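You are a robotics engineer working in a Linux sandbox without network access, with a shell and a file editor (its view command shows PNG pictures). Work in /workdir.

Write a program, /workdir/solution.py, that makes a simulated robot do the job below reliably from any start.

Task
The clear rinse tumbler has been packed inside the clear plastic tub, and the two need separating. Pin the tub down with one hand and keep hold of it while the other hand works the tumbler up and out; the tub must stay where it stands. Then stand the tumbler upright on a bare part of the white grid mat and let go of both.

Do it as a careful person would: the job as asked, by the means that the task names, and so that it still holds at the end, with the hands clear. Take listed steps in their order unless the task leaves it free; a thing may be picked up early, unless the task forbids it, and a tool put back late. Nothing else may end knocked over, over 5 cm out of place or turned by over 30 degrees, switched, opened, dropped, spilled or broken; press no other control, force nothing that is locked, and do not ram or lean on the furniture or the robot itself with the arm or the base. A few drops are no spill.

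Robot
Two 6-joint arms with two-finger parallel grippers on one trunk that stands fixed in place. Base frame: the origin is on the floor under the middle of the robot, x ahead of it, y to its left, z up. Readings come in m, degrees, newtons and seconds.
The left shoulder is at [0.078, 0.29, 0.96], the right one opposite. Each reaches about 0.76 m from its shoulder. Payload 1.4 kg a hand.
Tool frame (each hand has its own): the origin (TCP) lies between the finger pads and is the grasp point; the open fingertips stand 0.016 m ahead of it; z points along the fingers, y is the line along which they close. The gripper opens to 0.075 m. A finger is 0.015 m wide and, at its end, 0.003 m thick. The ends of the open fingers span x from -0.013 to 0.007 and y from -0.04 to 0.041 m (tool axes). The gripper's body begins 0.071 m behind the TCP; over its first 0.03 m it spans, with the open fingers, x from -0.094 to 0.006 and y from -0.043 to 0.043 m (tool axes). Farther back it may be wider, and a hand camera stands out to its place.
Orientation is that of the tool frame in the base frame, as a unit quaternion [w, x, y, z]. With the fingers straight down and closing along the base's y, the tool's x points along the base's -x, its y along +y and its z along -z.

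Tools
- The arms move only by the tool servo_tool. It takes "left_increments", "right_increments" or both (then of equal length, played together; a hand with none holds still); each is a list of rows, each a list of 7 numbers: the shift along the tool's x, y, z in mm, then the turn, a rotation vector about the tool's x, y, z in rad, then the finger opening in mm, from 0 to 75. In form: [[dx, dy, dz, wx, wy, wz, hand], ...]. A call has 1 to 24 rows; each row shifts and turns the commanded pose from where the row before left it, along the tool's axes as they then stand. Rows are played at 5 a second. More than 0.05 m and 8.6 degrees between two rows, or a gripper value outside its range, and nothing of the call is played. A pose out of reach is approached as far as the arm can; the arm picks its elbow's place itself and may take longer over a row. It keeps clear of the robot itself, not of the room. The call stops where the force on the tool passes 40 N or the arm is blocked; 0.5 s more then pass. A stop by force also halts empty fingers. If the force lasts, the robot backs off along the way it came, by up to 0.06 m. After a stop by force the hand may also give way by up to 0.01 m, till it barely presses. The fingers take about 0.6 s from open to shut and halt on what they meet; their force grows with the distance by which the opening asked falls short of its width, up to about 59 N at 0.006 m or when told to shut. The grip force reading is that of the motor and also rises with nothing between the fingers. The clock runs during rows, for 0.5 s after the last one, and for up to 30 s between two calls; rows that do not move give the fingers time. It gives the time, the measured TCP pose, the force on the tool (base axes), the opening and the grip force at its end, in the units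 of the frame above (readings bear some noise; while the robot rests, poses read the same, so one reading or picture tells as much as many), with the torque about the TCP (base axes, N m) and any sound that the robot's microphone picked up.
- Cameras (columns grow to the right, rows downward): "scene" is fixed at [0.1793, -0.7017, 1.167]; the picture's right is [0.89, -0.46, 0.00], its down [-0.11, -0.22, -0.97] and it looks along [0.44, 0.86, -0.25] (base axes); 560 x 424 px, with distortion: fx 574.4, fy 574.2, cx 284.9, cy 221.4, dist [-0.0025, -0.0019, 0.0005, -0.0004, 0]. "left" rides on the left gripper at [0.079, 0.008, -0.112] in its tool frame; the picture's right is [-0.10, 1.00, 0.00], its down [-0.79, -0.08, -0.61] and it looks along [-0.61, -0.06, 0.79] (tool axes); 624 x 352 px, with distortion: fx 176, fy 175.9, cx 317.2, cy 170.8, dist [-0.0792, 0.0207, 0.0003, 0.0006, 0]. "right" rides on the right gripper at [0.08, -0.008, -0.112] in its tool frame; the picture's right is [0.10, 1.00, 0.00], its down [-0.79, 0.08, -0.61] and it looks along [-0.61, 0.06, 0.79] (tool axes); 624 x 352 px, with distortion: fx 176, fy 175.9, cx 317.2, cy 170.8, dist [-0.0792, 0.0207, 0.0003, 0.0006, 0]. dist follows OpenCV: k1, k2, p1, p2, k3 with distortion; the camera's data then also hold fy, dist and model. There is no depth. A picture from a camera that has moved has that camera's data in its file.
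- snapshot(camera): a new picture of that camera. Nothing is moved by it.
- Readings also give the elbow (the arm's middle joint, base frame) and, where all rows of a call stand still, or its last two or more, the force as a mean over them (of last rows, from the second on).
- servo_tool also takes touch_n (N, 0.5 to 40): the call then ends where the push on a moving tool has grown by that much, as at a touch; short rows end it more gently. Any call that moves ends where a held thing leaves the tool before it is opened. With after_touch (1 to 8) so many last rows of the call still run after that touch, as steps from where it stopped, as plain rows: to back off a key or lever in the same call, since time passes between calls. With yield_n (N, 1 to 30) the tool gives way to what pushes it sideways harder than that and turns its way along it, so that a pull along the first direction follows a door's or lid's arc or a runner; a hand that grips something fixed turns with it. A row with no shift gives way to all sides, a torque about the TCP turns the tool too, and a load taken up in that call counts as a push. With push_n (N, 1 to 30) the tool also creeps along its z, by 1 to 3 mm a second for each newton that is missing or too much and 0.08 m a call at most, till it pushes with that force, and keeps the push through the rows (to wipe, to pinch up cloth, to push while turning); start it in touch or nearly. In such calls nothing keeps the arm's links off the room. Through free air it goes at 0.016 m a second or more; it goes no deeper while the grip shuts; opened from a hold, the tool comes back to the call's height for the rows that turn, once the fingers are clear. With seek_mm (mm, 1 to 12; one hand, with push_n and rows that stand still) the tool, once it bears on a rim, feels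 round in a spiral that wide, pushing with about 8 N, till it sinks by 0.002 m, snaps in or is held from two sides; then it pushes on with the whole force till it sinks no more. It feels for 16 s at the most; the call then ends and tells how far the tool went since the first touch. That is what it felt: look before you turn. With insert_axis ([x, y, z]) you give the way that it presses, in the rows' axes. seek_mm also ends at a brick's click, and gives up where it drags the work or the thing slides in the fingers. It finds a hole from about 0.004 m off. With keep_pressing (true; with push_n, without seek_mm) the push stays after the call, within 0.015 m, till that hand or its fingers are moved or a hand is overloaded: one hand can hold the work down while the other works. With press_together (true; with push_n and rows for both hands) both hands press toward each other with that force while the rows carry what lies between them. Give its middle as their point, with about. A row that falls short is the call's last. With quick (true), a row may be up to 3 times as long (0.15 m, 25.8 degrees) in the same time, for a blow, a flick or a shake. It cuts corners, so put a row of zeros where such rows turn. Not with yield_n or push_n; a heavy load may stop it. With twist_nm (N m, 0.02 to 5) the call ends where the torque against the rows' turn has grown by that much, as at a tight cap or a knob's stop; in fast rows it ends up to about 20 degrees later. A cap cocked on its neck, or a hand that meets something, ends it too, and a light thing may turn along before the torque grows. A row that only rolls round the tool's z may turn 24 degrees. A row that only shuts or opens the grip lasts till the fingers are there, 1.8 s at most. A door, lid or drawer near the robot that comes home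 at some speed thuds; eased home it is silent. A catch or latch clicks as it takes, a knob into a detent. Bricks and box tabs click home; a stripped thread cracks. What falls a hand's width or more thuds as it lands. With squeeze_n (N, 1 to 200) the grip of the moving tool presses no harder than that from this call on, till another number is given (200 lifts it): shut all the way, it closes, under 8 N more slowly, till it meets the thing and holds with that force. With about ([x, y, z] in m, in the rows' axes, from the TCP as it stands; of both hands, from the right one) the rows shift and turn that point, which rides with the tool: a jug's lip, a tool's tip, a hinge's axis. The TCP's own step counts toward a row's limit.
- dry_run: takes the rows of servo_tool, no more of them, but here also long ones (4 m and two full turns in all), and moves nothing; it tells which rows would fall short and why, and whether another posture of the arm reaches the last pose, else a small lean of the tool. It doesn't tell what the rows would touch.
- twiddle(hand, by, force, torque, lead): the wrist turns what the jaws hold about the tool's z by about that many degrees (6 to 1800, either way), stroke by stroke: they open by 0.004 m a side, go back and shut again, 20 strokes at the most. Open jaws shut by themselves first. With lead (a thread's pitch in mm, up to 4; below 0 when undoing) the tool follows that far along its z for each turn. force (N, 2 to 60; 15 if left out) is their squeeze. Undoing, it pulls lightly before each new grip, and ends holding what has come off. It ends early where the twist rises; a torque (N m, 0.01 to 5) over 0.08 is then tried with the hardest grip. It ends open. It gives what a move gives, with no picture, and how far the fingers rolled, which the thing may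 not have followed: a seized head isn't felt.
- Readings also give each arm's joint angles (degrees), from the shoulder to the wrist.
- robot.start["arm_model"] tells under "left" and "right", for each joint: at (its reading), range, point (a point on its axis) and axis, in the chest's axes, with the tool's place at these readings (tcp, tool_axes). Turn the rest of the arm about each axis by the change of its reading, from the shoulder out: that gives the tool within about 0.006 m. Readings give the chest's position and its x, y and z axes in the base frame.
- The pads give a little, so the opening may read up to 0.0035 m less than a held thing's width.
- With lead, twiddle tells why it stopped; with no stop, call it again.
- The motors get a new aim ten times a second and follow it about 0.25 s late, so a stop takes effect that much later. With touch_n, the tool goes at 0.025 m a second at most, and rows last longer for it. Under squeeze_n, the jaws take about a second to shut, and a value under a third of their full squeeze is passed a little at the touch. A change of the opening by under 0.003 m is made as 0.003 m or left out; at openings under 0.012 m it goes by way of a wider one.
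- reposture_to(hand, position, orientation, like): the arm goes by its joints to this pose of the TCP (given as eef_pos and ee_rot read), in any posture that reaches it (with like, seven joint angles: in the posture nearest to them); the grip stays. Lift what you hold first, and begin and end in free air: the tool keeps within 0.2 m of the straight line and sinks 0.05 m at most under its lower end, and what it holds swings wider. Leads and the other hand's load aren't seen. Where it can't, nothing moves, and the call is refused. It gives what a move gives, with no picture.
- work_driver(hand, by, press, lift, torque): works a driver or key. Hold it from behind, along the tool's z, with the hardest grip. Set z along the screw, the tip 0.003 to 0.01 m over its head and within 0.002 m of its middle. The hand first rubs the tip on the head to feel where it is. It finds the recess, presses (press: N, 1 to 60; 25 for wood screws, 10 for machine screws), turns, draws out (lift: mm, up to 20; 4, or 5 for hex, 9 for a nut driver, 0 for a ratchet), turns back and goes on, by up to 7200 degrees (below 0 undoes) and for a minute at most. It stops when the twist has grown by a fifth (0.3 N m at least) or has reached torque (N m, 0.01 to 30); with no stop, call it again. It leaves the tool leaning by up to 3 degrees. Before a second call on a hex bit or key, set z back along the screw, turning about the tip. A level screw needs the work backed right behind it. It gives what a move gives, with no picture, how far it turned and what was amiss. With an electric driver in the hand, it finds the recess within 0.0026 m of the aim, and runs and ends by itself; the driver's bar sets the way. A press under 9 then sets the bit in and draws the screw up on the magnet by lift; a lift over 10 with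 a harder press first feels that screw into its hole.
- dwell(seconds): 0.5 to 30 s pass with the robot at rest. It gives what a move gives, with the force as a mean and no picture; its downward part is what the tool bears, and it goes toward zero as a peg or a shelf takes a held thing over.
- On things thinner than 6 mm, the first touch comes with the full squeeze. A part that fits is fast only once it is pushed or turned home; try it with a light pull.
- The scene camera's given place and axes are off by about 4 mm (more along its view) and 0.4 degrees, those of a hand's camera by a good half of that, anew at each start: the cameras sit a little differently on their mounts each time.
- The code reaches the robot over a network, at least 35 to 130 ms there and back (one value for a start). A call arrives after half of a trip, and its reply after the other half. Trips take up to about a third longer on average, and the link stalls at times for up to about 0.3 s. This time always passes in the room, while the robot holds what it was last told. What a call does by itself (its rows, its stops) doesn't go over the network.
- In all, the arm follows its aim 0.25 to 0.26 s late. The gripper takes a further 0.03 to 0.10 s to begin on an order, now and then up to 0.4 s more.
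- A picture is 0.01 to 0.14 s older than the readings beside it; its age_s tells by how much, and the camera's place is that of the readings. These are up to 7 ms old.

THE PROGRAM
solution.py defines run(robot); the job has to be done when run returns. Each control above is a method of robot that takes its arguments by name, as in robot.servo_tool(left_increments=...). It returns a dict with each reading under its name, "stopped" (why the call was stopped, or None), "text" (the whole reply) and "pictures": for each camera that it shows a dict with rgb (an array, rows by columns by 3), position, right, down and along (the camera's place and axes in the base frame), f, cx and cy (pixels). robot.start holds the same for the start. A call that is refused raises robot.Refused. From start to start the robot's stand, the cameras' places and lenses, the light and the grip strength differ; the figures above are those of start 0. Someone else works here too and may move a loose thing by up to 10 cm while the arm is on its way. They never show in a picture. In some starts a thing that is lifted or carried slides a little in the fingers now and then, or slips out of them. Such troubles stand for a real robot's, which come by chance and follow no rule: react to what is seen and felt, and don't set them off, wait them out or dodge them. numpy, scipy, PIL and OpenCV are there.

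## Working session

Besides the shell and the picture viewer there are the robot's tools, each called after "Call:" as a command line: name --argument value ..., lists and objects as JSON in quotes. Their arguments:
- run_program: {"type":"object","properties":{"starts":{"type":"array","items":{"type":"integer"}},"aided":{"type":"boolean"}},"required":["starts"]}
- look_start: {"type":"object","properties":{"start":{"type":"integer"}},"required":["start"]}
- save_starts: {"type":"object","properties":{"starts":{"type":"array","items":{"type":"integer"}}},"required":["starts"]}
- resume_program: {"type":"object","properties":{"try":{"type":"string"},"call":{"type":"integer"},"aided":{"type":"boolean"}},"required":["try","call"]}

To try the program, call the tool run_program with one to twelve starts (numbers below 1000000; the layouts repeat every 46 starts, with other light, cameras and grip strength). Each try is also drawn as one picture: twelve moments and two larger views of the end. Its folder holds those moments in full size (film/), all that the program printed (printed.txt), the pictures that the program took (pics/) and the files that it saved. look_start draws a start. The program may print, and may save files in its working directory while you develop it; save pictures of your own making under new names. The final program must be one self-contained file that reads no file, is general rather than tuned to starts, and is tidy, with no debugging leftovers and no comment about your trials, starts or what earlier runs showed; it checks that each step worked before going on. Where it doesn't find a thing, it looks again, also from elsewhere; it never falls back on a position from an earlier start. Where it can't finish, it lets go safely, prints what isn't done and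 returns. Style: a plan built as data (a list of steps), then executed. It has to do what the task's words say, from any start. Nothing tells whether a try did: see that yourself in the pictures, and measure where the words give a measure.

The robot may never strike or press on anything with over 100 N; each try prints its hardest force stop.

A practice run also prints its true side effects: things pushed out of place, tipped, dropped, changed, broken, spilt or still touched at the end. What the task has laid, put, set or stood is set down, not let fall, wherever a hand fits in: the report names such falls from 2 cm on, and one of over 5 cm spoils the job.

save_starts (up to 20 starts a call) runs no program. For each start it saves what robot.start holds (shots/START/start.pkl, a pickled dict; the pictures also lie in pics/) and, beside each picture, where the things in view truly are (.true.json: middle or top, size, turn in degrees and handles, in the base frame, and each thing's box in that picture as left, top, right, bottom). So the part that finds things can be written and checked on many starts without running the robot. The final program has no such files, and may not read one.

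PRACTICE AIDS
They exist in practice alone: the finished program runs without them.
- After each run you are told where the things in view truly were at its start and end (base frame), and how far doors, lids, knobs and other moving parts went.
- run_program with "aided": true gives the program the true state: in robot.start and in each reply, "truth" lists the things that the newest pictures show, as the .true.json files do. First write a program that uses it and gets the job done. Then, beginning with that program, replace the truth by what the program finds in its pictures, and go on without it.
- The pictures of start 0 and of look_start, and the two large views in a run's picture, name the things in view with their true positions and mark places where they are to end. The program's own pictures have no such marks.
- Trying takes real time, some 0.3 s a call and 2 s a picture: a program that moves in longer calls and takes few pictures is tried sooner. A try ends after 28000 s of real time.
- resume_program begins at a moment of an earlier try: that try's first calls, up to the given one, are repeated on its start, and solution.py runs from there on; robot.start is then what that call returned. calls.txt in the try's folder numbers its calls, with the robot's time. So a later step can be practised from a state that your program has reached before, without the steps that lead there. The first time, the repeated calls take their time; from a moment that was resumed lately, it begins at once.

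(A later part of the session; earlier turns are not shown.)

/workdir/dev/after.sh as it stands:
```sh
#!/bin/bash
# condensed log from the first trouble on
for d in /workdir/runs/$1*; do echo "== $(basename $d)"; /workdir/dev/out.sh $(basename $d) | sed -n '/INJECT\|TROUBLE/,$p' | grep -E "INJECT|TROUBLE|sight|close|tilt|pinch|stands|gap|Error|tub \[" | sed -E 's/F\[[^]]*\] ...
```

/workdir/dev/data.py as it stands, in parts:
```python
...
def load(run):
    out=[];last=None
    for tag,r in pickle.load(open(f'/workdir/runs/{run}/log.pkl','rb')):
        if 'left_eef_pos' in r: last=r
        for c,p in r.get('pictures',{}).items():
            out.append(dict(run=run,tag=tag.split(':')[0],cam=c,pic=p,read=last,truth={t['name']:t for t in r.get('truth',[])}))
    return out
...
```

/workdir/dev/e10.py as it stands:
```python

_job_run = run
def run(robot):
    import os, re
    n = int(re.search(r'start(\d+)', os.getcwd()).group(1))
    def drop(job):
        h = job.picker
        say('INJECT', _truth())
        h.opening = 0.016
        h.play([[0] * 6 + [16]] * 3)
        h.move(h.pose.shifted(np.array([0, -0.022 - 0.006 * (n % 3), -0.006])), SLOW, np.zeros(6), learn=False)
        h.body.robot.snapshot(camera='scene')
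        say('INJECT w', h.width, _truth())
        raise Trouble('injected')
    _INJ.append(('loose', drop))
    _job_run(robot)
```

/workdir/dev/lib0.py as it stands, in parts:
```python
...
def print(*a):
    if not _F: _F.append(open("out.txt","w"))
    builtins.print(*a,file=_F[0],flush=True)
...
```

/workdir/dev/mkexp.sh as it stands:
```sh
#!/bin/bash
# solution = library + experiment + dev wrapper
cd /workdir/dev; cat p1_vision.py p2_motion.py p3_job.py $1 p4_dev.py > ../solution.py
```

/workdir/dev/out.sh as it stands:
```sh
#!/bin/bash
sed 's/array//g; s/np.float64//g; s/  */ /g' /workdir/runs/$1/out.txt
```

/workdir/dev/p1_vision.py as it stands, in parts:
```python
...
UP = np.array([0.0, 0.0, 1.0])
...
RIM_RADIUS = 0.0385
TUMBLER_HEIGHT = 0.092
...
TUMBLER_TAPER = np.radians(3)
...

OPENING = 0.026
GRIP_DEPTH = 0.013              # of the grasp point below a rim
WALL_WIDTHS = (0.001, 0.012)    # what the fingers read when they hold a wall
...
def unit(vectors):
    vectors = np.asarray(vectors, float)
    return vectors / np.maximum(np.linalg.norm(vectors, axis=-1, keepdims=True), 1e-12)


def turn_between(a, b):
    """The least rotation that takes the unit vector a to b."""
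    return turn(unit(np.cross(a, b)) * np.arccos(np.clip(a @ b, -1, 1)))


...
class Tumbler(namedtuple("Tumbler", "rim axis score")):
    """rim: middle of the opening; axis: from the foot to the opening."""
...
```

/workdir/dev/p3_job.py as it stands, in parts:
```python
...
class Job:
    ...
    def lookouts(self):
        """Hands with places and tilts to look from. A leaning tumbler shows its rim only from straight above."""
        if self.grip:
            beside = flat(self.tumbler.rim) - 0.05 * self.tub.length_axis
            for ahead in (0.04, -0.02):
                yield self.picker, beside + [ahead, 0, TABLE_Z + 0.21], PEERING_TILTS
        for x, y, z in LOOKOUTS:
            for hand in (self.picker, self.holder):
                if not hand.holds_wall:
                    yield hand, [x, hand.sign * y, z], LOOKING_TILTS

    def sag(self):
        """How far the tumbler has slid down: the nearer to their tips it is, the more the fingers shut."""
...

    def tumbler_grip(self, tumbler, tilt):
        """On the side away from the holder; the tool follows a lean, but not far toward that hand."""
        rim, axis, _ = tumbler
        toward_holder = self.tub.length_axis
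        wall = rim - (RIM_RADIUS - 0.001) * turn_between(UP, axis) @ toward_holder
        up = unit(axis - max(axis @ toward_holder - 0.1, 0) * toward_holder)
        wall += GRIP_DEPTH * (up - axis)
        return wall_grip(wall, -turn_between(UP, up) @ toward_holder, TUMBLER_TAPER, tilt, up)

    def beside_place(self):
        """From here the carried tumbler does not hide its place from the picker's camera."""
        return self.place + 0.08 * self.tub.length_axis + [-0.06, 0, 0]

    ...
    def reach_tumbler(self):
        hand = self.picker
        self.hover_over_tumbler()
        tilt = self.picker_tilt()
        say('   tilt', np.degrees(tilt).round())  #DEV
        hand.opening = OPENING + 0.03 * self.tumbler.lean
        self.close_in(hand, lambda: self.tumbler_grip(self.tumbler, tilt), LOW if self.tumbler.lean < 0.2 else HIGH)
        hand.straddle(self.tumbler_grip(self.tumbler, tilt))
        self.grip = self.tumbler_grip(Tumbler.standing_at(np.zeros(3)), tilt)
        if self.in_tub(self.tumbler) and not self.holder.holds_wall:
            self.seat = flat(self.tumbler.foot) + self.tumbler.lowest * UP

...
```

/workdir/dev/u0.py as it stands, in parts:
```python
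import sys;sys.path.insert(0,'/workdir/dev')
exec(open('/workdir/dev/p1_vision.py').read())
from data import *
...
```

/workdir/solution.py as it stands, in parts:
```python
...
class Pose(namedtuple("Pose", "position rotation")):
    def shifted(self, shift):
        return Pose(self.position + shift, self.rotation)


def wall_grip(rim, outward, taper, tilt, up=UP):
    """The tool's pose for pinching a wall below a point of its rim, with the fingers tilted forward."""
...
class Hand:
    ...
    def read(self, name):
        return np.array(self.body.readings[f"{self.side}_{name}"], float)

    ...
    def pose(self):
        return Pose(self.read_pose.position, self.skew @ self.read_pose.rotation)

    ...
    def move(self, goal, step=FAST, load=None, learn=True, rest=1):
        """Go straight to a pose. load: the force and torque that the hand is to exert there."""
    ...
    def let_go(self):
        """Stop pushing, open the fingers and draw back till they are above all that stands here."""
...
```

```bash
cd /workdir; dev/after.sh 034 11; dev/out.sh 034_start164 | sed -n '/INJECT/,$p' | cut -c1-200 | head -24;  dev/out.sh 034_start163 | tail -9 | cut -c1-220
```

```text
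== 034_start153
INJECT bru[0.495, -0.004, 0.833] y90.0 t3 box[0.496, -0.03, 0.79] y90.0 t0
INJECT w 0.016 bru[0.495, -0.007, 0.825] y87.0 t3 box[0.496, -0.03, 0.79] y90.0 t0
TROUBLE draw the tumbler out injected
 sight [0.5027 0.029 0.8573] [ 0.1 16.6] 1.04
 sight [0.5018 0.0275 0.855 ] [-0.2 16.5] 0.9
 tilt 44.0
 close [0.5032 0.0271 0.8552] [-1.1 16.7] 0.92 [ 1.3 -0.4 0.1]
 #51 95.5 l pinch [0.5016 0.0557 0.8325]  w0.0066 g50.7 bru[0.495, 0.005, 0.822] y85.0 t18 box[0.496, -0.03, 0.79] y90.0 t0
 gap 99
 sight [0.6368 0.1799 0.8464] [-2.6 0.7] 0.72
 stands [ 9.3 4.9 -3.4] 2.7
== 034_start163
INJECT bru[0.391, -0.001, 0.825] y89.0 t1 box[0.392, -0.029, 0.791] y93.0 t0
INJECT w 0.0164 bru[0.395, -0.021, 0.824] y101.0 t9 box[0.394, -0.03, 0.79] y92.0 t0
TROUBLE draw the tumbler out injected
 sight [ 0.3977 -0.0519 0.8614] [ 1.7 -27.6] 0.75
 sight [ 0.3927 -0.0552 0.8661] [ 1.1 -26.7] 0.86
 tilt 32.0
 close [ 0.3937 -0.0544 0.8661] [ 0.9 -26.9] 0.85 [1. 0.8 0. ]
TROUBLE reach for the tumbler the left hand fell short in row 9 (row 9: the arm would meet the other arm; short by 0.004 m and 0.0 degrees)
 sight [ 0.3954 -0.0534 0.8642] [ 1.4 -27.2] 0.69
 sight [ 0.3992 -0.0516 0.8641] [ -0.1 -27.7] 0.77
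 tilt 32.0
== 034_start164
INJECT bru[0.443, 0.046, 0.836] y92.0 t2 box[0.444, 0.02, 0.79] y92.0 t0
INJECT w 0.0164 bru[0.443, 0.032, 0.822] y94.0 t22 box[0.444, 0.02, 0.79] y92.0 t0
TROUBLE draw the tumbler out injected
 sight [0.4463 0.0076 0.8653] [ 0.8 -28.9] 0.63
 sight [0.4481 0.0075 0.864 ] [ 1. -28.7] 0.94
 tilt 32.0
 close [0.4479 0.0081 0.8638] [ 1. -28.7] 0.93 [-0.2 0.6 -0.2]
TROUBLE reach for the tumbler the left hand met something above the wall
 sight [0.4474 0.006 0.8645] [ 1. -28.5] 0.89
 sight [0.4485 0.0068 0.8641] [ 0.5 -28.3] 0.95
 tilt 32.0
== 034_start167
INJECT bru[0.441, 0.044, 0.835] y91.0 t3 box[0.442, 0.019, 0.79] y92.0 t0
INJECT w 0.0154 bru[0.443, 0.024, 0.823] y103.0 t17 box[0.443, 0.018, 0.79] y93.0 t0
TROUBLE draw the tumbler out injected
 sight [ 0.4396 -0.0153 0.8777] [ 1.6 -26.4] 0.64
 sight [ 0.4425 -0.0159 0.872 ] [ 1.1 -27.4] 0.85
 tilt 32.0
 close [ 0.4422 -0.0159 0.8725] [ 0.9 -27.4] 0.9 [-0.3 0. 0.4]
TROUBLE reach for the tumbler the left hand fell short in row 2 (row 2: the arm would meet the other arm; short by 0.004 m and 0.0 degrees)
 sight [ 0.4421 -0.0165 0.8724] [ 1. -27.2] 0.9
 sight [ 0.4424 -0.0162 0.8721] [ 0.7 -27.3] 0.89
 tilt 32.0
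INJECT bru[0.443, 0.046, 0.836] y92.0 t2 box[0.444, 0.02, 0.79] y92.0 t0
 #38 74.8 l move [0.448 0.0504 0.8704] e[1.1 2.8 5.5] [ 0.2 -0.5 0.3] F[-3.2, 3.4, 1.7] w0.0164 g1.7 bru[0.443, 0.032, 0.822] y94.0 t22 box[0.444, 0.02, 0.79] y92.0 t0
INJECT w 0.0164 bru[0.443, 0.032, 0.822] y94.0 t22 box[0.444, 0.02, 0.79] y92.0 t0
TROUBLE draw the tumbler out injected
 #40 77.3 l open [0.4489 0.0519 0.8709] F[-0.7, -0.1, 0.4] w0.0262 g0.4 bru[0.443, 0.03, 0.822] y94.0 t26 box[0.444, 0.02, 0.79] y92.0 t0
 #41 79.2 l move [0.4485 0.0511 0.9088] e[-0.4 -0.8 -2.1] [0.1 0.5 0.1] F[0.1, 0.3, -2.0] w0.0262 g0.1 bru[0.444, 0.028, 0.821] y94.0 t30 box[0.444, 0.02, 0.79] y92.0 t0
 #42 80.8 l move [0.4106 0.0553 0.9683] e[0.4 2. 1. ] [ 0. -0.5 0. ] F[0.3, 0.1, -2.4] w0.0262 g0.1 bru[0.444, 0.028, 0.821] y94.0 t30 box[0.444, 0.02, 0.79] y92.0 t0
STEP find the tumbler
 look left skew [-0.2 -0.7 1. ]
 sight [0.4463 0.0076 0.8653] [ 0.8 -28.9] 0.63
STEP find a bare part of the mat
STEP reach for the tumbler
 #44 83.2 l move [0.4397 0.0451 0.9735] e[-2.3 -0.7 0.5] [-0.1 -0.1 0. ] F[-7.7, 6.2, -3.8] w0.0262 g0.0 bru[0.444, 0.028, 0.821] y94.0 t30 box[0.444, 0.02, 0.79] y92.0 t0
 look left skew [-0.5 -0.4 0.3]
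 sight [0.4481 0.0075 0.864 ] [ 1. -28.7] 0.94
 tilt 32.0
 #46 85.5 l move [0.4446 0.0453 0.9726] e[ 0.9 -0.5 1. ] [ 0.1 -0.2 0.1] F[-4.6, 2.9, -2.4] w0.0413 g0.0 bru[0.444, 0.028, 0.821] y94.0 t30 box[0.444, 0.02, 0.79] y92.0 t0
 look left skew [-0.4 -0.5 0.4]
 close [0.4479 0.0081 0.8638] [ 1. -28.7] 0.93 [-0.2 0.6 -0.2]
 #48 90.0 l move [0.4468 0.0437 0.8882] e[ 3.3 -2.7 4.9] [-0.7 -0.9 -0.1] F[-1.7, 1.4, 2.0] w0.0413 g0.1 bru[0.444, 0.028, 0.821] y94.0 t30 box[0.444, 0.02, 0.79] y92.0 t0
 #49 91.4 l move [0.4518 0.0417 0.8811] e[ 8.3 -4.7 9.8] [-1.8 -2.1 0.1] F[-2.9, 2.5, 1.5] w0.0413 g0.1 bru[0.444, 0.028, 0.821] y94.0 t30 box[0.444, 0.02, 0.79] y92.0 t0
TROUBLE reach for the tumbler the left hand met something above the wall
 #50 93.0 l open [0.4516 0.0414 0.8811] F[-1.4, 2.0, 3.0] w0.0266 g0.1 bru[0.444, 0.028, 0.821] y94.0 t30 box[0.444, 0.02, 0.79] y92.0 t0
 #51 94.9 l move [0.4523 0.0426 0.9181] e[ 0.7 1.2 -3. ] [0.2 0.5 0.2] F[0.1, 0.2, -1.1] w0.0266 g0.1 bru[0.444, 0.028, 0.821] y94.0 t30 box[0.444, 0.02, 0.79] y92.0 t0
 tilt 32.0
 #83 151.4 l move [ 0.393 -0.0178 0.9711] e[ 0.6 -1.1 1.2] [ 0.1 0.2 -0. ] F[-4.5, 5.1, -3.1] w0.0403 g0.0 bru[0.398, -0.034, 0.82] y101.0 t28 box[0.398, -0.031, 0.79] y91.0 t0
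 look left skew [ 2. 0.1 -1.4]
 close [ 0.3993 -0.0536 0.8644] [ 0.3 -27.1] 0.86 [2.5 1.6 0.8]
 ODD {'left hand out of reach, approached as far as the arm can': 'row 10 (row 10: the arm would meet the other arm; short by 0.007 m and 0.0 degrees)'}
TROUBLE reach for the tumbler the left hand fell short in row 10 (row 10: the arm would meet the other arm; short by 0.007 m and 0.0 degrees)
 #86 156.9 l open [ 0.4052 -0.0279 0.9214] F[0.4, -1.3, 2.3] w0.0265 g0.1 bru[0.398, -0.034, 0.82] y100.0 t28 box[0.398, -0.031, 0.79] y91.0 t0
 ODD {'right hand out of reach, approached as far as the arm can': 'row 2 (row 2: the arm would meet the other arm; short by 0.005 m and 1.0 degrees)'}
cpu 38.374739649
```

View /workdir/runs/034_start164/film.png

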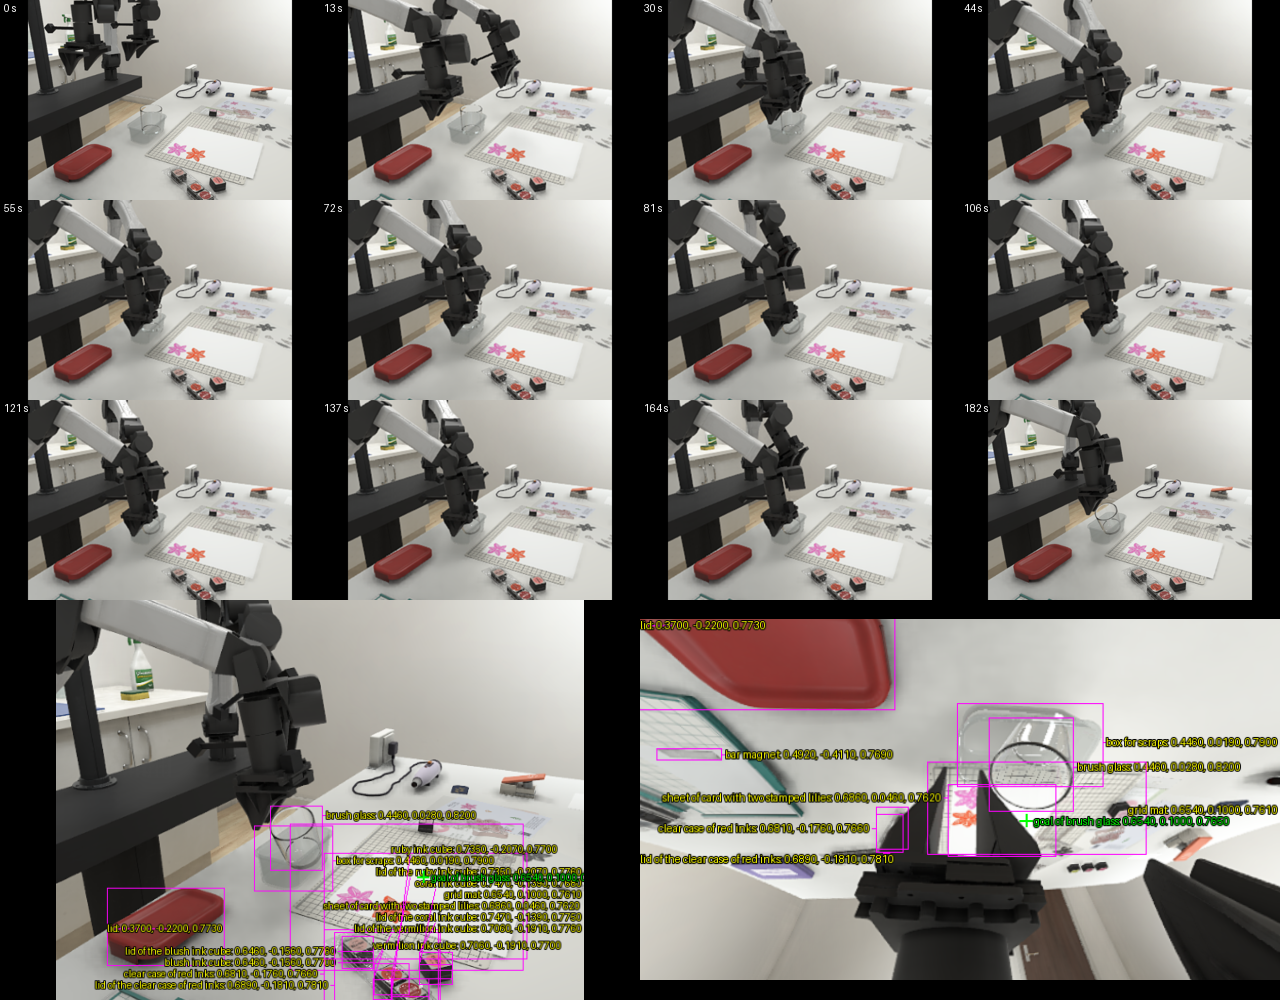

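```bash
cd /workdir; cat > dev/u9.py <<'EOF'
import pickle,sys,numpy as np
np.set_printoptions(precision=1,suppress=True,linewidth=220,sign=' ')
L=pickle.load(open(f'/workdir/runs/{sys.argv[1]}/log.pkl','rb'));n=-1
print(np.array(L[0][1]['arm_model']['left']['range']).T)
for t,r in L:
    if t!='note': n+=1;last=r if 'left_eef_pos' in r else last;continue
    if int(sys.argv[2])<=n<=int(sys.argv[3]) and r['want'] is not None:
        D=np.degrees;print(n,r['side'][0],'want',D(r['want']),'err',D(r['angles']-r['want']),'bias',D(r['bias']),'R',np.array(last['right_eef_pos'])*1000,last['right_force'],last['left_wrist_torque'])
EOF
python dev/u9.py 034_start164 38 60; python dev/u9.py 033_start153 40 50
```

```text
[[-148.  -88.    0.    2.  -88.    2. -118.]
 [ 173.  118.    0.  175.   88.  178.  118.]]
38 l want [  36.1   28.9   97.5   25.3  106.1   31.7] err [-0.2 -0.8 -0.   0.5  0.4 -0.1] bias [ 0.1 -0.  -0.1 -0.1  0.3  0.2] R [433.9 -56.  805.2] [-0.6, -0.8, 13.8] [0.0, 0.0, -0.07]
41 l want [  35.7   25.3   92.    33.9  106.6   31.3] err [ 0.1  0.5 -0.4  0.4 -0.1  0.3] bias [ 0.1 -0.  -0.1 -0.1  0.3  0.2] R [434.  -56.  805.2] [-0.8, 0.3, 14.3] [-0.05, -0.03, -0.04]
42 l want [  38.9   17.1   90.2   45.4  108.    34.4] err [-0.1 -0.6  0.7 -0.6  0.2 -0.3] bias [-0.  -0.5  0.3 -0.5  0.4 -0.1] R [434.  -56.  805.2] [-0.8, -0.5, 14.0] [-0.06, -0.04, -0.01]
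44 l want [  38.2   28.5   71.9   56.4  110.6   31.9] err [ 0.3 -0.4  0.5 -0.1  0.1  0.3] bias [ 0.1  0.  -0.3  0.   0.2  0.1] R [434.  -56.1 805.2] [0.6, 0.5, 14.7] [-0.11, -0.04, 0.01]
46 l want [  38.3   29.2   71.2   56.8  111.1   32.4] err [ 0.   0.2 -0.5  0.3  0.2  0.1] bias [-0.1  0.5 -0.9  0.2  0.1 -0.1] R [434.  -56.1 805.2] [-0.5, -0.7, 14.4] [-0.06, -0.06, 0.01]
48 l want [  38.2   31.4   88.2   37.7  110.9   32.3] err [-0.  -0.3 -0.4 -0.4 -0.1 -0.1] bias [-0.2  0.2 -0.3 -0.1 -0.1 -0.2] R [434.1 -56.2 805.1] [-0.5, -0.3, 14.6] [0.01, -0.04, -0.02]
49 l want [  38.2   32.1   89.8   35.3  110.9   32.3] err [-0.2 -0.8 -0.4 -1.6 -0.2 -0. ] bias [-0.2  0.2 -0.3 -0.1 -0.1 -0.2] R [434.1 -56.2 805.1] [0.0, 0.3, 14.8] [-0.09, -0.09, -0.01]
51 l want [  38.    29.3   83.2   41.9  110.7   32.2] err [-0.2  0.5 -0.3  0.2 -0.1  0. ] bias [-0.2  0.2 -0.3 -0.1 -0.1 -0.2] R [434.2 -56.2 805.1] [-0.4, -0.3, 14.9] [-0.06, -0.08, -0.02]
52 l want [  41.2   22.8   79.7   53.7  112.    35.7] err [-0.2  0.  -0.  -0.3 -0.3 -0.5] bias [ 0.1 -0.3 -0.1 -0.3  0.  -0.2] R [434.2 -56.2 805.1] [-0.7, -0.6, 13.8] [-0.04, -0.01, -0.07]
54 l want [  38.4   29.4   70.7   57.1  110.8   32.1] err [ 0.4 -0.3  0.2 -0.1  0.3  0.1] bias [ 0.3 -0.3 -0.  -0.   0.3  0.3] R [434.2 -56.2 805.1] [0.1, 0.7, 13.8] [0.02, -0.06, 0.1]
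56 l want [  38.5   29.5   70.9   56.9  111.6   32.5] err [ 0.  -0.1 -0.1  0.  -0.  -0.1] bias [-0.1  0.  -0.3  0.1  0.   0.2] R [434.2 -56.3 805.1] [-0.5, -0.7, 13.4] [-0.01, 0.01, -0.03]
58 l want [  38.4   31.5   88.    37.6  111.5   32.4] err [-0.1 -0.5 -0.2 -0.9 -0.1  0.3] bias [-0.1  0.1 -0.2  0.1  0.   0.2] R [434.1 -56.3 805.1] [-0.6, 0.3, 14.9] [-0.04, -0.09, -0.01]
59 l want [  38.4   32.3   89.6   35.2  111.5   32.4] err [-0.1 -1.2 -0.  -2.7 -0.1  0.2] bias [-0.1  0.1 -0.2  0.1  0.   0.2] R [434.1 -56.3 805.1] [-1.3, 0.1, 15.3] [-0.11, -0.19, 0.02]
[[-148.  -88.    0.    2.  -88.    2. -118.]
 [ 173.  118.    0.  175.   88.  178.  118.]]
41 l want [  34.1   29.8   86.1   26.7  108.8   29.5] err [-0.1 -0.5 -0.4 -1.  -0.2 -0.1] bias [-0.2 -0.2 -0.2 -1.4 -0.2 -0.2] R [ 487.9 -102.9  803.2] [-0.1, 0.1, 13.6] [0.05, 0.04, 0.02]
44 l want [  30.5   55.9   25.4   73.8  104.8   28. ] err [-0.1  1.4 -1.3  0.2  0.1  0.1] bias [-0.2 -0.2 -0.2 -1.4 -0.2 -0.2] R [ 488.  -102.9  803.2] [-1.0, -1.0, 14.0] [0.07, 0.09, 0.01]
46 l want [  34.7   38.1   56.7   63.7  107.3   31.6] err [-0.2 -3.   2.7 -3.8 -0.6 -0.4] bias [-0.1 -1.6  1.2 -1.6 -0.2 -0.3] R [ 488.1 -103.   803.2] [0.0, -0.3, 14.4] [-0.06, -0.06, -0.04]
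48 l want [  27.2    6.6  100.9   47.9   99.7   26.7] err [ 0.3  1.2 -1.2  2.   0.4  0.2] bias [ 0.1  1.4 -1.6  2.2  0.4  0.1] R [ 488.2 -103.   803.2] [-0.7, 0.2, 14.7] [0.04, 0.04, -0.01]
50 l want [ 25.7  -3.6 103.3  61.4  99.5  25.4] err [-0.  -0.1  0.   0.2 -0.1  0.1] bias [-0.2  0.2 -0.3  0.2  0.  -0.1] R [ 488.2 -103.   803.2] [-1.5, -0.1, 14.5] [0.03, -0.05, 0.0]
```

```bash
cd /workdir; python - <<'EOF'
p='/workdir/dev/p3_job.py';s=open(p).read()
def rep(a,b):
    global s
    assert s.count(a)==1,(a,s.count(a)); s=s.replace(a,b)
a=s.index("    def tumbler_grip(");b=s.index("    def beside_place")
s=s[:a]+'''    def righted(self, tumbler):
        """There is no room to follow a lean toward the holder; the closing fingers take that lean out."""
        toward_holder = self.tub.length_axis
        axis = unit(tumbler.axis - max(tumbler.axis @ toward_holder, 0) * toward_holder)
        return Tumbler(tumbler.rim + TUMBLER_HEIGHT / 2 * (axis - tumbler.axis), axis, tumbler.score)

    def tumbler_grip(self, tumbler, tilt):
        """On the side away from the holder."""
        rim, axis, _ = self.righted(tumbler)
        outward = -turn_between(UP, axis) @ self.tub.length_axis
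        return wall_grip(rim + (RIM_RADIUS - 0.001) * outward, outward, TUMBLER_TAPER, tilt, axis)

'''+s[b:]
rep('''        hand.opening = OPENING + 0.03 * self.tumbler.lean
''','''        swing = np.linalg.norm(self.righted(self.tumbler).rim - self.tumbler.rim)
        hand.opening = min(OPENING + 2 * swing, WIDEST_OPENING)
''')
rep('''        for hand in (self.picker, self.holder):
            with suppress(Trouble):
                hand.let_go()
''','''        for hand in (self.picker, self.holder):
            with suppress(Trouble):
                hand.let_go()
                hand.move(hand.pose.shifted([0, 0.05 * hand.sign, 0.02]))
''')
open(p,'w').write(s)
p='/workdir/dev/p1_vision.py';s=open(p).read()
rep("OPENING = 0.026\n","OPENING, WIDEST_OPENING = 0.026, 0.074\n")
open(p,'w').write(s)
EOF
dev/mkexp.sh e10.py; python -m py_compile solution.py; rm -rf __pycache__
```

```text
(no output)
```

Call:
run_program --starts '[163,164,167,158]' --aided true

```text
start 163: the program ran to its end; ended at 154 s after 82 calls; force stops 0; side effects: none; picture: runs/035_start163/film.png
truly, at the start (base frame, m): box for scraps middle [0.395, -0.03, 0.79], turned 90.0 degrees; brush glass middle [0.395, -0.005, 0.811], turned 90.0 degrees; grid mat middle [0.604, 0.05, 0.761], turned 90.0 degrees; lid middle [0.32, -0.27, 0.773], turned 90.0 degrees; lid of the pale pink ink cube middle [0.553, 0.26, 0.778], turned 102.0 degrees; pale pink ink cube middle [0.553, 0.26, 0.772], turned 102.0 degrees; lid of the blush ink cube middle [0.596, -0.206, 0.776], turned 60.0 degrees; blush ink cube middle [0.596, -0.206, 0.77], turned 60.0 degrees; sealed pack of lily dies middle [0.563, 0.297, 0.762], turned 86.0 degrees
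truly, at the end (base frame, m): box for scraps middle [0.394, -0.028, 0.79], turned 92.0 degrees; brush glass middle [0.526, 0.172, 0.808], turned 86.0 degrees; grid mat middle [0.604, 0.05, 0.761], turned 90.0 degrees; lid of the pale pink ink cube middle [0.553, 0.26, 0.778], turned 102.0 degrees; pale pink ink cube middle [0.553, 0.26, 0.772], turned 102.0 degrees; sealed pack of lily dies middle [0.563, 0.297, 0.762], turned 86.0 degrees; lid middle [0.32, -0.27, 0.773], turned 90.0 degrees; oblong acrylic block middle [0.638, 0.152, 0.767], turned 83.0 degrees; solid lily stamp middle [0.605, 0.328, 0.763], turned 22.0 degrees; lid of the blush ink cube middle [0.596, -0.206, 0.776], turned 60.0 degrees; lily shading stamp middle [0.671, 0.32, 0.775], turned -66.0 degrees; blush ink cube middle [0.596, -0.206, 0.77], turned 60.0 degrees; square acrylic block middle [0.671, 0.32, 0.768], turned 114.0 degrees; long border stamp middle [0.712, 0.206, 0.765], turned 62.0 degrees; bud cluster stamp middle [0.732, 0.193, 0.764], turned 62.0 degrees; sheet of card with two stamped lilies middle [0.636, -0.004, 0.762], its own corners [[0.774, -0.115, 0.762], [0.777, 0.101, 0.762], [0.498, 0.106, 0.762], [0.494, -0.11, 0.762]], 100% lying open
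truly, parts that move: lid of the clear case of red inks turns from 0 (shut) to 150 (open) degrees: -0 at the start, -0 to -0 on the way, -0 at the end; clear door of the stamping platform turns from 0 (shut) to 170 (open) degrees: -0.3 at the start, -0.3 to -0.3 on the way, -0.3 at the end
Could not draw the tumbler out: injected.
The tumbler stands on the mat and the tub is where it stood.

start 164: the program ran to its end; ended at 155 s after 84 calls; force stops 0; side effects: none; picture: runs/035_start164/film.png
truly, at the start (base frame, m): box for scraps middle [0.445, 0.02, 0.79], turned 90.0 degrees; brush glass middle [0.445, 0.045, 0.811], turned 90.0 degrees; grid mat middle [0.654, 0.1, 0.761], turned 90.0 degrees; lid middle [0.37, -0.22, 0.773], turned 90.0 degrees; lid of the pale pink ink cube middle [0.603, 0.31, 0.778], turned 102.0 degrees; pale pink ink cube middle [0.603, 0.31, 0.772], turned 102.0 degrees
truly, at the end (base frame, m): box for scraps middle [0.443, 0.021, 0.79], turned 92.0 degrees; brush glass middle [0.58, 0.219, 0.808], turned 97.0 degrees; grid mat middle [0.654, 0.1, 0.761], turned 90.0 degrees; lid of the pale pink ink cube middle [0.603, 0.31, 0.778], turned 102.0 degrees; pale pink ink cube middle [0.603, 0.31, 0.772], turned 102.0 degrees; sealed pack of lily dies middle [0.613, 0.347, 0.762], turned 86.0 degrees; lid middle [0.37, -0.22, 0.773], turned 90.0 degrees; oblong acrylic block middle [0.688, 0.202, 0.767], turned 83.0 degrees; solid lily stamp middle [0.654, 0.378, 0.763], turned 22.0 degrees; lid of the blush ink cube middle [0.646, -0.156, 0.776], turned 60.0 degrees; lily shading stamp middle [0.721, 0.37, 0.775], turned -66.0 degrees; blush ink cube middle [0.646, -0.156, 0.77], turned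 60.0 degrees; square acrylic block middle [0.721, 0.37, 0.768], turned 114.0 degrees; long border stamp middle [0.762, 0.256, 0.765], turned 62.0 degrees; bud cluster stamp middle [0.782, 0.243, 0.764], turned 62.0 degrees; short border stamp middle [0.78, 0.212, 0.764], turned 152.0 degrees
truly, parts that move: lid of the clear case of red inks turns from 0 (shut) to 150 (open) degrees: -0 at the start, -0 to -0 on the way, -0 at the end; clear door of the stamping platform turns from 0 (shut) to 170 (open) degrees: -0.3 at the start, -0.3 to -0.3 on the way, -0.3 at the end
Could not draw the tumbler out: injected.
The tumbler stands on the mat and the tub is where it stood.

start 167: the program ran to its end; ended at 160 s after 88 calls; force stops 0; side effects: none; picture: runs/035_start167/film.png
truly, at the start (base frame, m): box for scraps middle [0.445, 0.02, 0.79], turned 90.0 degrees; brush glass middle [0.445, 0.045, 0.811], turned 90.0 degrees; grid mat middle [0.654, 0.1, 0.761], turned 90.0 degrees; lid middle [0.37, -0.22, 0.773], turned 90.0 degrees; lid of the pale pink ink cube middle [0.603, 0.31, 0.778], turned 102.0 degrees; pale pink ink cube middle [0.603, 0.31, 0.772], turned 102.0 degrees
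truly, at the end (base frame, m): box for scraps middle [0.444, 0.018, 0.79], turned 91.0 degrees; brush glass middle [0.574, 0.212, 0.808], turned 92.0 degrees; grid mat middle [0.654, 0.1, 0.761], turned 90.0 degrees; lid of the pale pink ink cube middle [0.603, 0.31, 0.778], turned 102.0 degrees; pale pink ink cube middle [0.603, 0.31, 0.772], turned 102.0 degrees; sealed pack of lily dies middle [0.613, 0.347, 0.762], turned 86.0 degrees; lid middle [0.37, -0.22, 0.773], turned 90.0 degrees; oblong acrylic block middle [0.688, 0.202, 0.767], turned 83.0 degrees; solid lily stamp middle [0.655, 0.378, 0.763], turned 22.0 degrees; lily shading stamp middle [0.721, 0.37, 0.775], turned -66.0 degrees; square acrylic block middle [0.721, 0.37, 0.768], turned 114.0 degrees; lid of the blush ink cube middle [0.646, -0.156, 0.776], turned 60.0 degrees; blush ink cube middle [0.646, -0.156, 0.77], turned 60.0 degrees; long border stamp middle [0.762, 0.256, 0.765], turned 62.0 degrees; bud cluster stamp middle [0.782, 0.243, 0.764], turned 62.0 degrees; short border stamp middle [0.78, 0.212, 0.764], turned 152.0 degrees
truly, parts that move: lid of the clear case of red inks turns from 0 (shut) to 150 (open) degrees: -0 at the start, -0 to -0 on the way, -0 at the end; clear door of the stamping platform turns from 0 (shut) to 170 (open) degrees: -0.3 at the start, -0.3 to -0.3 on the way, -0.3 at the end
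Could not draw the tumbler out: injected.
The tumbler stands on the mat and the tub is where it stood.

start 158: the program ran to its end; ended at 166 s after 84 calls; force stops 0; side effects: none; picture: runs/035_start158/film.png
truly, at the start (base frame, m): box for scraps middle [0.495, -0.03, 0.79], turned 90.0 degrees; brush glass middle [0.495, -0.005, 0.811], turned 90.0 degrees; grid mat middle [0.704, 0.049, 0.761], turned 90.0 degrees; lid middle [0.42, -0.27, 0.773], turned 90.0 degrees
truly, at the end (base frame, m): box for scraps middle [0.497, -0.023, 0.79], turned 92.0 degrees; brush glass middle [0.628, 0.167, 0.808], turned 88.0 degrees; grid mat middle [0.704, 0.049, 0.761], turned 90.0 degrees; lid of the pale pink ink cube middle [0.653, 0.26, 0.778], turned 102.0 degrees; pale pink ink cube middle [0.653, 0.26, 0.772], turned 102.0 degrees; sealed pack of lily dies middle [0.663, 0.296, 0.762], turned 86.0 degrees; lid middle [0.42, -0.27, 0.773], turned 90.0 degrees; oblong acrylic block middle [0.738, 0.152, 0.767], turned 83.0 degrees; solid lily stamp middle [0.705, 0.328, 0.763], turned 22.0 degrees; lid of the blush ink cube middle [0.696, -0.207, 0.776], turned 60.0 degrees; blush ink cube middle [0.696, -0.207, 0.77], turned 60.0 degrees; lily shading stamp middle [0.772, 0.32, 0.775], turned -66.0 degrees; square acrylic block middle [0.771, 0.32, 0.768], turned 114.0 degrees; long border stamp middle [0.812, 0.206, 0.765], turned 62.0 degrees; sheet of card with two stamped lilies middle [0.736, -0.005, 0.762], its own corners [[0.874, -0.115, 0.762], [0.877, 0.101, 0.762], [0.598, 0.105, 0.762], [0.594, -0.11, 0.762]], 100% lying open; bud cluster stamp middle [0.832, 0.193, 0.764], turned 62.0 degrees
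truly, parts that move: lid of the clear case of red inks turns from 0 (shut) to 150 (open) degrees: -0 at the start, -0 to -0 on the way, -0 at the end
Could not draw the tumbler out: injected.
The tumbler stands on the mat and the tub is where it stood.
```

```bash
cd /workdir && cat dev/build.sh && dev/build.sh final && wc -l solution.py && sed -n 1,330p solution.py
```

```text
#!/bin/bash
cd /workdir/dev
if [ "$1" = final ]; then cat p1_vision.py p2_motion.py p3_job.py | grep -v '#DEV' > ../solution.py
else cat p1_vision.py p2_motion.py p3_job.py p4_dev.py > ../solution.py; fi
python -m py_compile ../solution.py && rm -rf ../__pycache__ && wc -l ../solution.py
1090 ../solution.py
1090 solution.py
"""Take the clear tumbler out of the clear tub and stand it on a bare part of the grid mat.

One hand pinches the tub's free end wall and presses it onto the table. The other pinches the
tumbler's wall, draws it out and sets it down. Each hand steers by its own camera, which is first
levelled on the straight edges of the room, because the wrist is not quite where it reads.
Lengths are in metres and angles in radians.
"""
from collections import namedtuple
from contextlib import suppress

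import cv2
import numpy as np
from scipy import ndimage
from scipy.optimize import least_squares
from scipy.spatial.transform import Rotation

UP = np.array([0.0, 0.0, 1.0])
TABLE_Z = 0.76

RIM_RADIUS = 0.0385
TUMBLER_HEIGHT = 0.092
FOOT_RADIUS = 0.035
FLOOR_RING_RADIUS = 0.0337      # the line where the tumbler's floor meets its wall
FLOOR_RING_DEPTH = 0.0824       # below the rim
TUMBLER_TAPER = np.radians(3)
TUMBLER_WEIGHT = 3.0

TUB_HEIGHT = 0.061
TUB_FLOOR = 0.005
TUB_HALF_LENGTH, TUB_HALF_WIDTH = 0.081, 0.045
TUB_END_WALL = 0.076            # from the tub's middle to the middle of an end wall, at the top
TUB_TAPER = np.radians(5)

SURE_SCORE, FAIR_SCORE = 0.55, 0.35     # how much of an outline has to show

GRID_PITCH = 0.0127
MAT_THICKNESS = 0.002
LEAST_ROOM = FOOT_RADIUS + 0.008

JOINT_FRICTION = np.radians([0.1, 0.6, 0.4, 0.35, 0.25, 0.2])
JOINT_STIFFNESS = np.array([80.0, 80, 80, 40, 10, 10])
JOINT_MARGIN = np.radians(16)
ELBOW, LEAST_ELBOW_BEND = 2, np.radians(38)     # a straighter arm is not where it reads

# Forward tilts of the tool, the best first. Unlike tilts keep the two wrists apart.
LOOKING_TILTS = np.radians([25, 30, 35, 40, 45, 20, 15])
PICKING_TILTS = np.radians([32, 36, 40, 44, 26, 20])
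PEERING_TILTS = np.radians([5, 10, 15, 20, 25, 30, 35])
HOLDING_TILTS = np.radians([7, 10, 13, 16, 20, 25, 30])
LOOKOUTS = [(0.39, 0.14, 0.97), (0.33, 0.18, 1.0), (0.47, 0.18, 0.97)]

OPENING, WIDEST_OPENING = 0.026, 0.074
GRIP_DEPTH = 0.013              # of the grasp point below a rim
WALL_WIDTHS = (0.001, 0.012)    # what the fingers read when they hold a wall
SAG_WIDTHS = (0.0028, 0.0045, 0.005)        # what they read as the tumbler slides to their tips,
SAGS = (0.04, 0.012, 0.0)                   # and how much lower its foot hangs then
TUB_SQUEEZE, TUMBLER_SQUEEZE = 45, 50
PIN_FORCE, MOST_PULL, TOUCH_FORCE = 12, 20, 4.5
HIGH, LOW = 0.10, 0.048         # heights over a grip from which a hand looks
LIFT = TUB_HEIGHT - TUB_FLOOR + 0.021
FAST, CARRY, SLOW = 0.022, 0.014, 0.007     # way in one row
MOST_SETBACKS = 6


# ---------------------------------------------------------------------------------- geometry

def turn(vector):
    """Rotation matrix of a rotation vector."""
    return cv2.Rodrigues(np.asarray(vector, float))[0]


def turn_of(matrix):
    return Rotation.from_matrix(matrix).as_rotvec()


def unit(vectors):
    vectors = np.asarray(vectors, float)
    return vectors / np.maximum(np.linalg.norm(vectors, axis=-1, keepdims=True), 1e-12)


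def turn_between(a, b):
    """The least rotation that takes the unit vector a to b."""
    return turn(unit(np.cross(a, b)) * np.arccos(np.clip(a @ b, -1, 1)))


def flat(vector):
    return np.array([vector[0], vector[1], 0.0])


def on_table(point):
    return abs(point[2] - TABLE_Z) < 0.025


def circle(centre, radius, count, axis=UP):
    angle = np.arange(count) * 2 * np.pi / count
    points = np.stack([np.cos(angle), np.sin(angle), np.zeros(count)], 1)
    return np.asarray(centre)[..., None, :] + radius * points @ turn_between(UP, axis).T


def rounded_box(half_length, half_width, corner, height, count):
    angle = np.linspace(0, np.pi / 2, 12)
    arc = np.stack([half_length - corner + corner * np.cos(angle),
                    half_width - corner + corner * np.sin(angle)], 1)
    loop = np.vstack([arc, arc[::-1] * [-1, 1], -arc, arc[::-1] * [1, -1], arc[:1]])
    along = np.r_[0, np.cumsum(np.linalg.norm(np.diff(loop, axis=0), axis=1))]
    at = np.linspace(0, along[-1], count, endpoint=False)
    return np.stack([np.interp(at, along, loop[:, 0]), np.interp(at, along, loop[:, 1]),
                     np.full(count, height)], 1)


def loop_normals(loop):
    """Unit normals of closed 2-D loops; outward if a loop runs anticlockwise."""
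    tangent = np.roll(loop, -1, -2) - np.roll(loop, 1, -2)
    return unit(np.stack([tangent[..., 1], -tangent[..., 0]], -1))


# ---------------------------------------------------------------------------------- pictures

def sample(image, pixels):
    return ndimage.map_coordinates(image, [pixels[..., 1], pixels[..., 0]], order=1, mode="nearest")


def smooth(image, sigma):
    return cv2.GaussianBlur(image.astype(np.float32), (0, 0), sigma)


def smooth_over(image, mask, sigma):
    return smooth(image * mask, sigma) / np.maximum(smooth(mask, sigma), 1e-3)


class View:
    """A picture and the camera that took it."""

    def __init__(self, picture):
        self.rgb = np.ascontiguousarray(picture["rgb"])
        self.grey = cv2.cvtColor(self.rgb, cv2.COLOR_RGB2GRAY).astype(np.float32)
        self.tone = np.log(self.grey + 12)
        self.position = np.array(picture["position"], float)
        axes = np.column_stack([picture["right"], picture["down"], picture["along"]])
        self.axes = Rotation.from_matrix(axes).as_matrix()
        self.focal = np.array([picture["f"], picture.get("fy", picture["f"])], float)
        self.middle = np.array([picture["cx"], picture["cy"]], float)
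        self.lens = np.array(picture.get("dist", np.zeros(5)), float)
        soft = smooth(self.grey, 1.0)
        black = (soft < 0.42 * np.percentile(soft, 75)).astype(np.uint8)
        black = cv2.morphologyEx(black, cv2.MORPH_OPEN, np.ones((5, 5), np.uint8))
        self.unhidden = 1 - cv2.dilate(black, np.ones((5, 5), np.uint8)).astype(np.float32)

    def distortion(self, x, y):
        k1, k2, p1, p2, k3 = self.lens
        r2 = np.minimum(x * x + y * y, 9)
        return (1 + r2 * (k1 + r2 * (k2 + r2 * k3)),
                2 * p1 * x * y + p2 * (r2 + 2 * x * x), p1 * (r2 + 2 * y * y) + 2 * p2 * x * y)

    def project(self, points):
        local = (np.asarray(points, float) - self.position) @ self.axes
        depth = np.maximum(local[..., 2], 1e-3)
        x, y = local[..., 0] / depth, local[..., 1] / depth
        scale, dx, dy = self.distortion(x, y)
        return np.stack([x * scale + dx, y * scale + dy], -1) * self.focal + self.middle

    def rays(self, pixels):
        seen = (np.asarray(pixels, float) - self.middle) / self.focal
        x, y = seen[..., 0], seen[..., 1]
        for _ in range(12):
            scale, dx, dy = self.distortion(x, y)
            x, y = (seen[..., 0] - dx) / scale, (seen[..., 1] - dy) / scale
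        return unit(np.stack([x, y, np.ones_like(x)], -1)) @ self.axes.T

    def inside(self, pixels):
        size = np.array(self.grey.shape[::-1])
        return ((pixels > 2) & (pixels < size - 3)).all(-1)

    def visible(self, pixels):
        """1 where the picture shows the room, 0 outside it or on black things such as the hands."""
        return self.inside(pixels) * sample(self.unhidden, pixels)

    def swing(self, rotation, pivot):
        self.axes = rotation @ self.axes
        self.position = pivot + rotation @ (self.position - pivot)

    def plan(self, z, centre, reach, step):
        """A square grid of points on a level plane, and where they lie in the picture."""
        offsets = np.arange(-reach, reach, step)
        x, y = np.meshgrid(centre[0] + offsets, centre[1] + offsets, indexing="ij")
        points = np.stack([x, y, np.full_like(x, z)], -1)
        return points, self.project(points)


class Edges:
    """The straight edges in a view; most of them run along the room's three axes."""

    def __init__(self, view):
        large = cv2.resize(view.grey, None, fx=2, fy=2, interpolation=cv2.INTER_CUBIC)
        large = np.clip(large * 200 / np.percentile(large, 85), 0, 255).astype(np.uint8)
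        found = cv2.createLineSegmentDetector(cv2.LSD_REFINE_STD, 0.8, 0.8, 1.0).detect(large)[0]
        ends = np.zeros((0, 2, 2)) if found is None else (found.reshape(-1, 2, 2) + 0.5) / 2 - 0.5
        length = np.linalg.norm(ends[:, 1] - ends[:, 0], axis=1)
        keep = (length > 8) & (view.visible(ends.mean(1)) > 0.99)
        rays = view.rays(ends[keep])
        self.length = length[keep]
        self.normal = unit(np.cross(rays[:, 0], rays[:, 1]))
        self.sight = unit(rays.sum(1))

    def misfit(self, axes):
        """Angle between each edge and each of the axes (columns), as the camera sees them."""
        sine = np.sqrt(1 - np.minimum((self.sight @ axes) ** 2, 0.99))
        return self.normal @ axes / sine

    def support(self, axes, slack):
        misfit = np.abs(self.misfit(axes)).min(1) / np.hypot(0.7 / self.length, slack)
        return np.sum(np.sqrt(self.length) / (1 + misfit ** 2))

    def room_axes(self):
        choices = [turn(UP * yaw) for yaw in np.radians(np.arange(-45, 45, 0.25))]
        return max(choices, key=lambda axes: self.support(axes[:, :2], 0.01))

    def camera_skew(self, room, guess):
        """The rotation of the camera that lines the edges up with the room."""
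        def refine(skew):
            rows = np.arange(len(self.length))
            for slack in np.repeat([0.05, 0.03, 0.015, 0.008, 0.004, 0.003, 0.003], 2):
                misfit = self.misfit(turn(-skew) @ room)
                pick = rows, np.abs(misfit).argmin(1)
                slope = np.stack([(self.misfit(turn(-skew - nudge) @ room) - misfit)[pick] / 1e-4
                                  for nudge in 1e-4 * np.eye(3)], 1)
                sigma = np.hypot(0.35 / self.length, slack)
                weight = 1 / sigma ** 2 / (1 + (misfit[pick] / sigma / 2) ** 2) ** 2
                prior = 1 / 0.06 ** 2
                skew = skew - np.linalg.solve(slope.T * weight @ slope + prior * np.eye(3),
                                              slope.T * weight @ misfit[pick] + prior * (skew - start))
            return skew

        start = turn_of(guess)
        fits = [refine(start + nudge) for nudge in np.vstack([np.zeros(3), 0.07 * np.eye(3), -0.07 * np.eye(3)])]
        return turn(max(fits, key=lambda skew: self.support(turn(-skew) @ room, 0.007)))


# ---------------------------------------------------------------------------------- the tumbler

LEANING_AXES = [turn(np.radians([x, y, 0])) @ UP
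                for x in range(-48, 49, 12) for y in range(-48, 49, 12) if np.hypot(x, y) < 52]


class Tumbler(namedtuple("Tumbler", "rim axis score")):
    """rim: middle of the opening; axis: from the foot to the opening."""

    @classmethod
    def standing_at(cls, foot):
        return cls(foot + TUMBLER_HEIGHT * UP, UP, 1.0)

    @property
    def foot(self):
        return self.rim - TUMBLER_HEIGHT * self.axis

    @property
    def lowest(self):
        return self.foot[2] - FOOT_RADIUS * np.sin(self.lean)

    @property
    def lean(self):
        return np.arccos(np.clip(self.axis[2], -1, 1))


def darkness(tone, pixels, normals):
    """How much darker a line is than the darker of its two sides."""
    sides = np.minimum(sample(tone, pixels + 2.8 * normals), sample(tone, pixels - 2.8 * normals))
    return sides - sample(tone, pixels)


def ring_score(view, tone, ring):
    pixels = view.project(ring)
    return (np.clip(darkness(tone, pixels, loop_normals(pixels)) / 0.2, -0.2, 1) * view.inside(pixels)).mean()


def shows_opening(view, rim, axis):
    """Whether a rim spans ten pixels at its narrowest; seen edge-on, it would fit any dark line."""
    sight = view.position - rim
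    return 2 * RIM_RADIUS * view.focal[0] * (sight @ axis) > 10 * (sight ** 2).sum(-1)


def trace_ring(view, tone, ring, reach):
    """The darkest line within reach pixels of a ring: its points, their normals and weights."""
    pixels = view.project(ring)
    normals = loop_normals(pixels)
    shifts = np.arange(-reach, reach + 0.01, 0.25)
    across = normals[:, None]
    probes = pixels[:, None] + shifts[:, None] * across
    dark = darkness(tone, probes, across)
    valley = (sample(tone, probes + 2.5 * across) + sample(tone, probes - 2.5 * across)) / 2 - sample(tone, probes)
    best = (dark + valley).argmax(1)
    pick = np.arange(len(ring)), best
    found = (dark[pick] > 0.06) & (best > 0) & (best < len(shifts) - 1) & view.inside(pixels)
    return probes[pick], normals, np.clip(dark[pick] / 0.25, 0, 1) * found


def fit_tumbler(view, rim, axis=UP, may_lean=False, reach=4):
    """Pull a tumbler onto the dark lines of its rim and, if it may lean, of its floor."""
    tone = smooth(view.tone, 0.7)
    frame = turn_between(UP, axis)

    def axis_of(state):
        return frame @ turn([state[3], state[4], 0]) @ UP

    def rings(state, with_floor=may_lean):
        leaning = axis_of(state)
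        shapes = [circle(state[:3], RIM_RADIUS, 96, leaning)]
        if with_floor:
            shapes.append(circle(state[:3] - FLOOR_RING_DEPTH * leaning, FLOOR_RING_RADIUS, 48, leaning))
        return shapes

    def misfit(state, traces):
        gaps = [((view.project(ring) - points) * normals).sum(1) * weight
                for ring, (points, normals, weight) in zip(rings(state), traces)]
        return np.concatenate(gaps + [state[3:] * (3 if may_lean else 1e3)])

    state = np.r_[rim, 0, 0]
    for limit in (reach, 2.5, 1.5):
        traces = [trace_ring(view, tone, ring, limit) for ring in rings(state)]
        if np.count_nonzero(traces[0][2]) < 15:
            return Tumbler(rim, axis, 0.0)
        state = least_squares(misfit, state, args=(traces,), loss="cauchy", f_scale=0.4,
                              x_scale=[1e-3] * 3 + [1e-2] * 2, max_nfev=15).x
    if np.linalg.norm(state[:3] - rim) > 0.04 or not shows_opening(view, state[:3], axis_of(state)):
        return Tumbler(rim, axis, 0.0)
    tone = smooth(view.tone, 0.9)
    rim_line, floor_line = rings(state, True)
    score = ring_score(view, tone, rim_line) + 0.5 * max(ring_score(view, tone, floor_line), 0)
    return Tumbler(state[:3], axis_of(state), float(score))
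```

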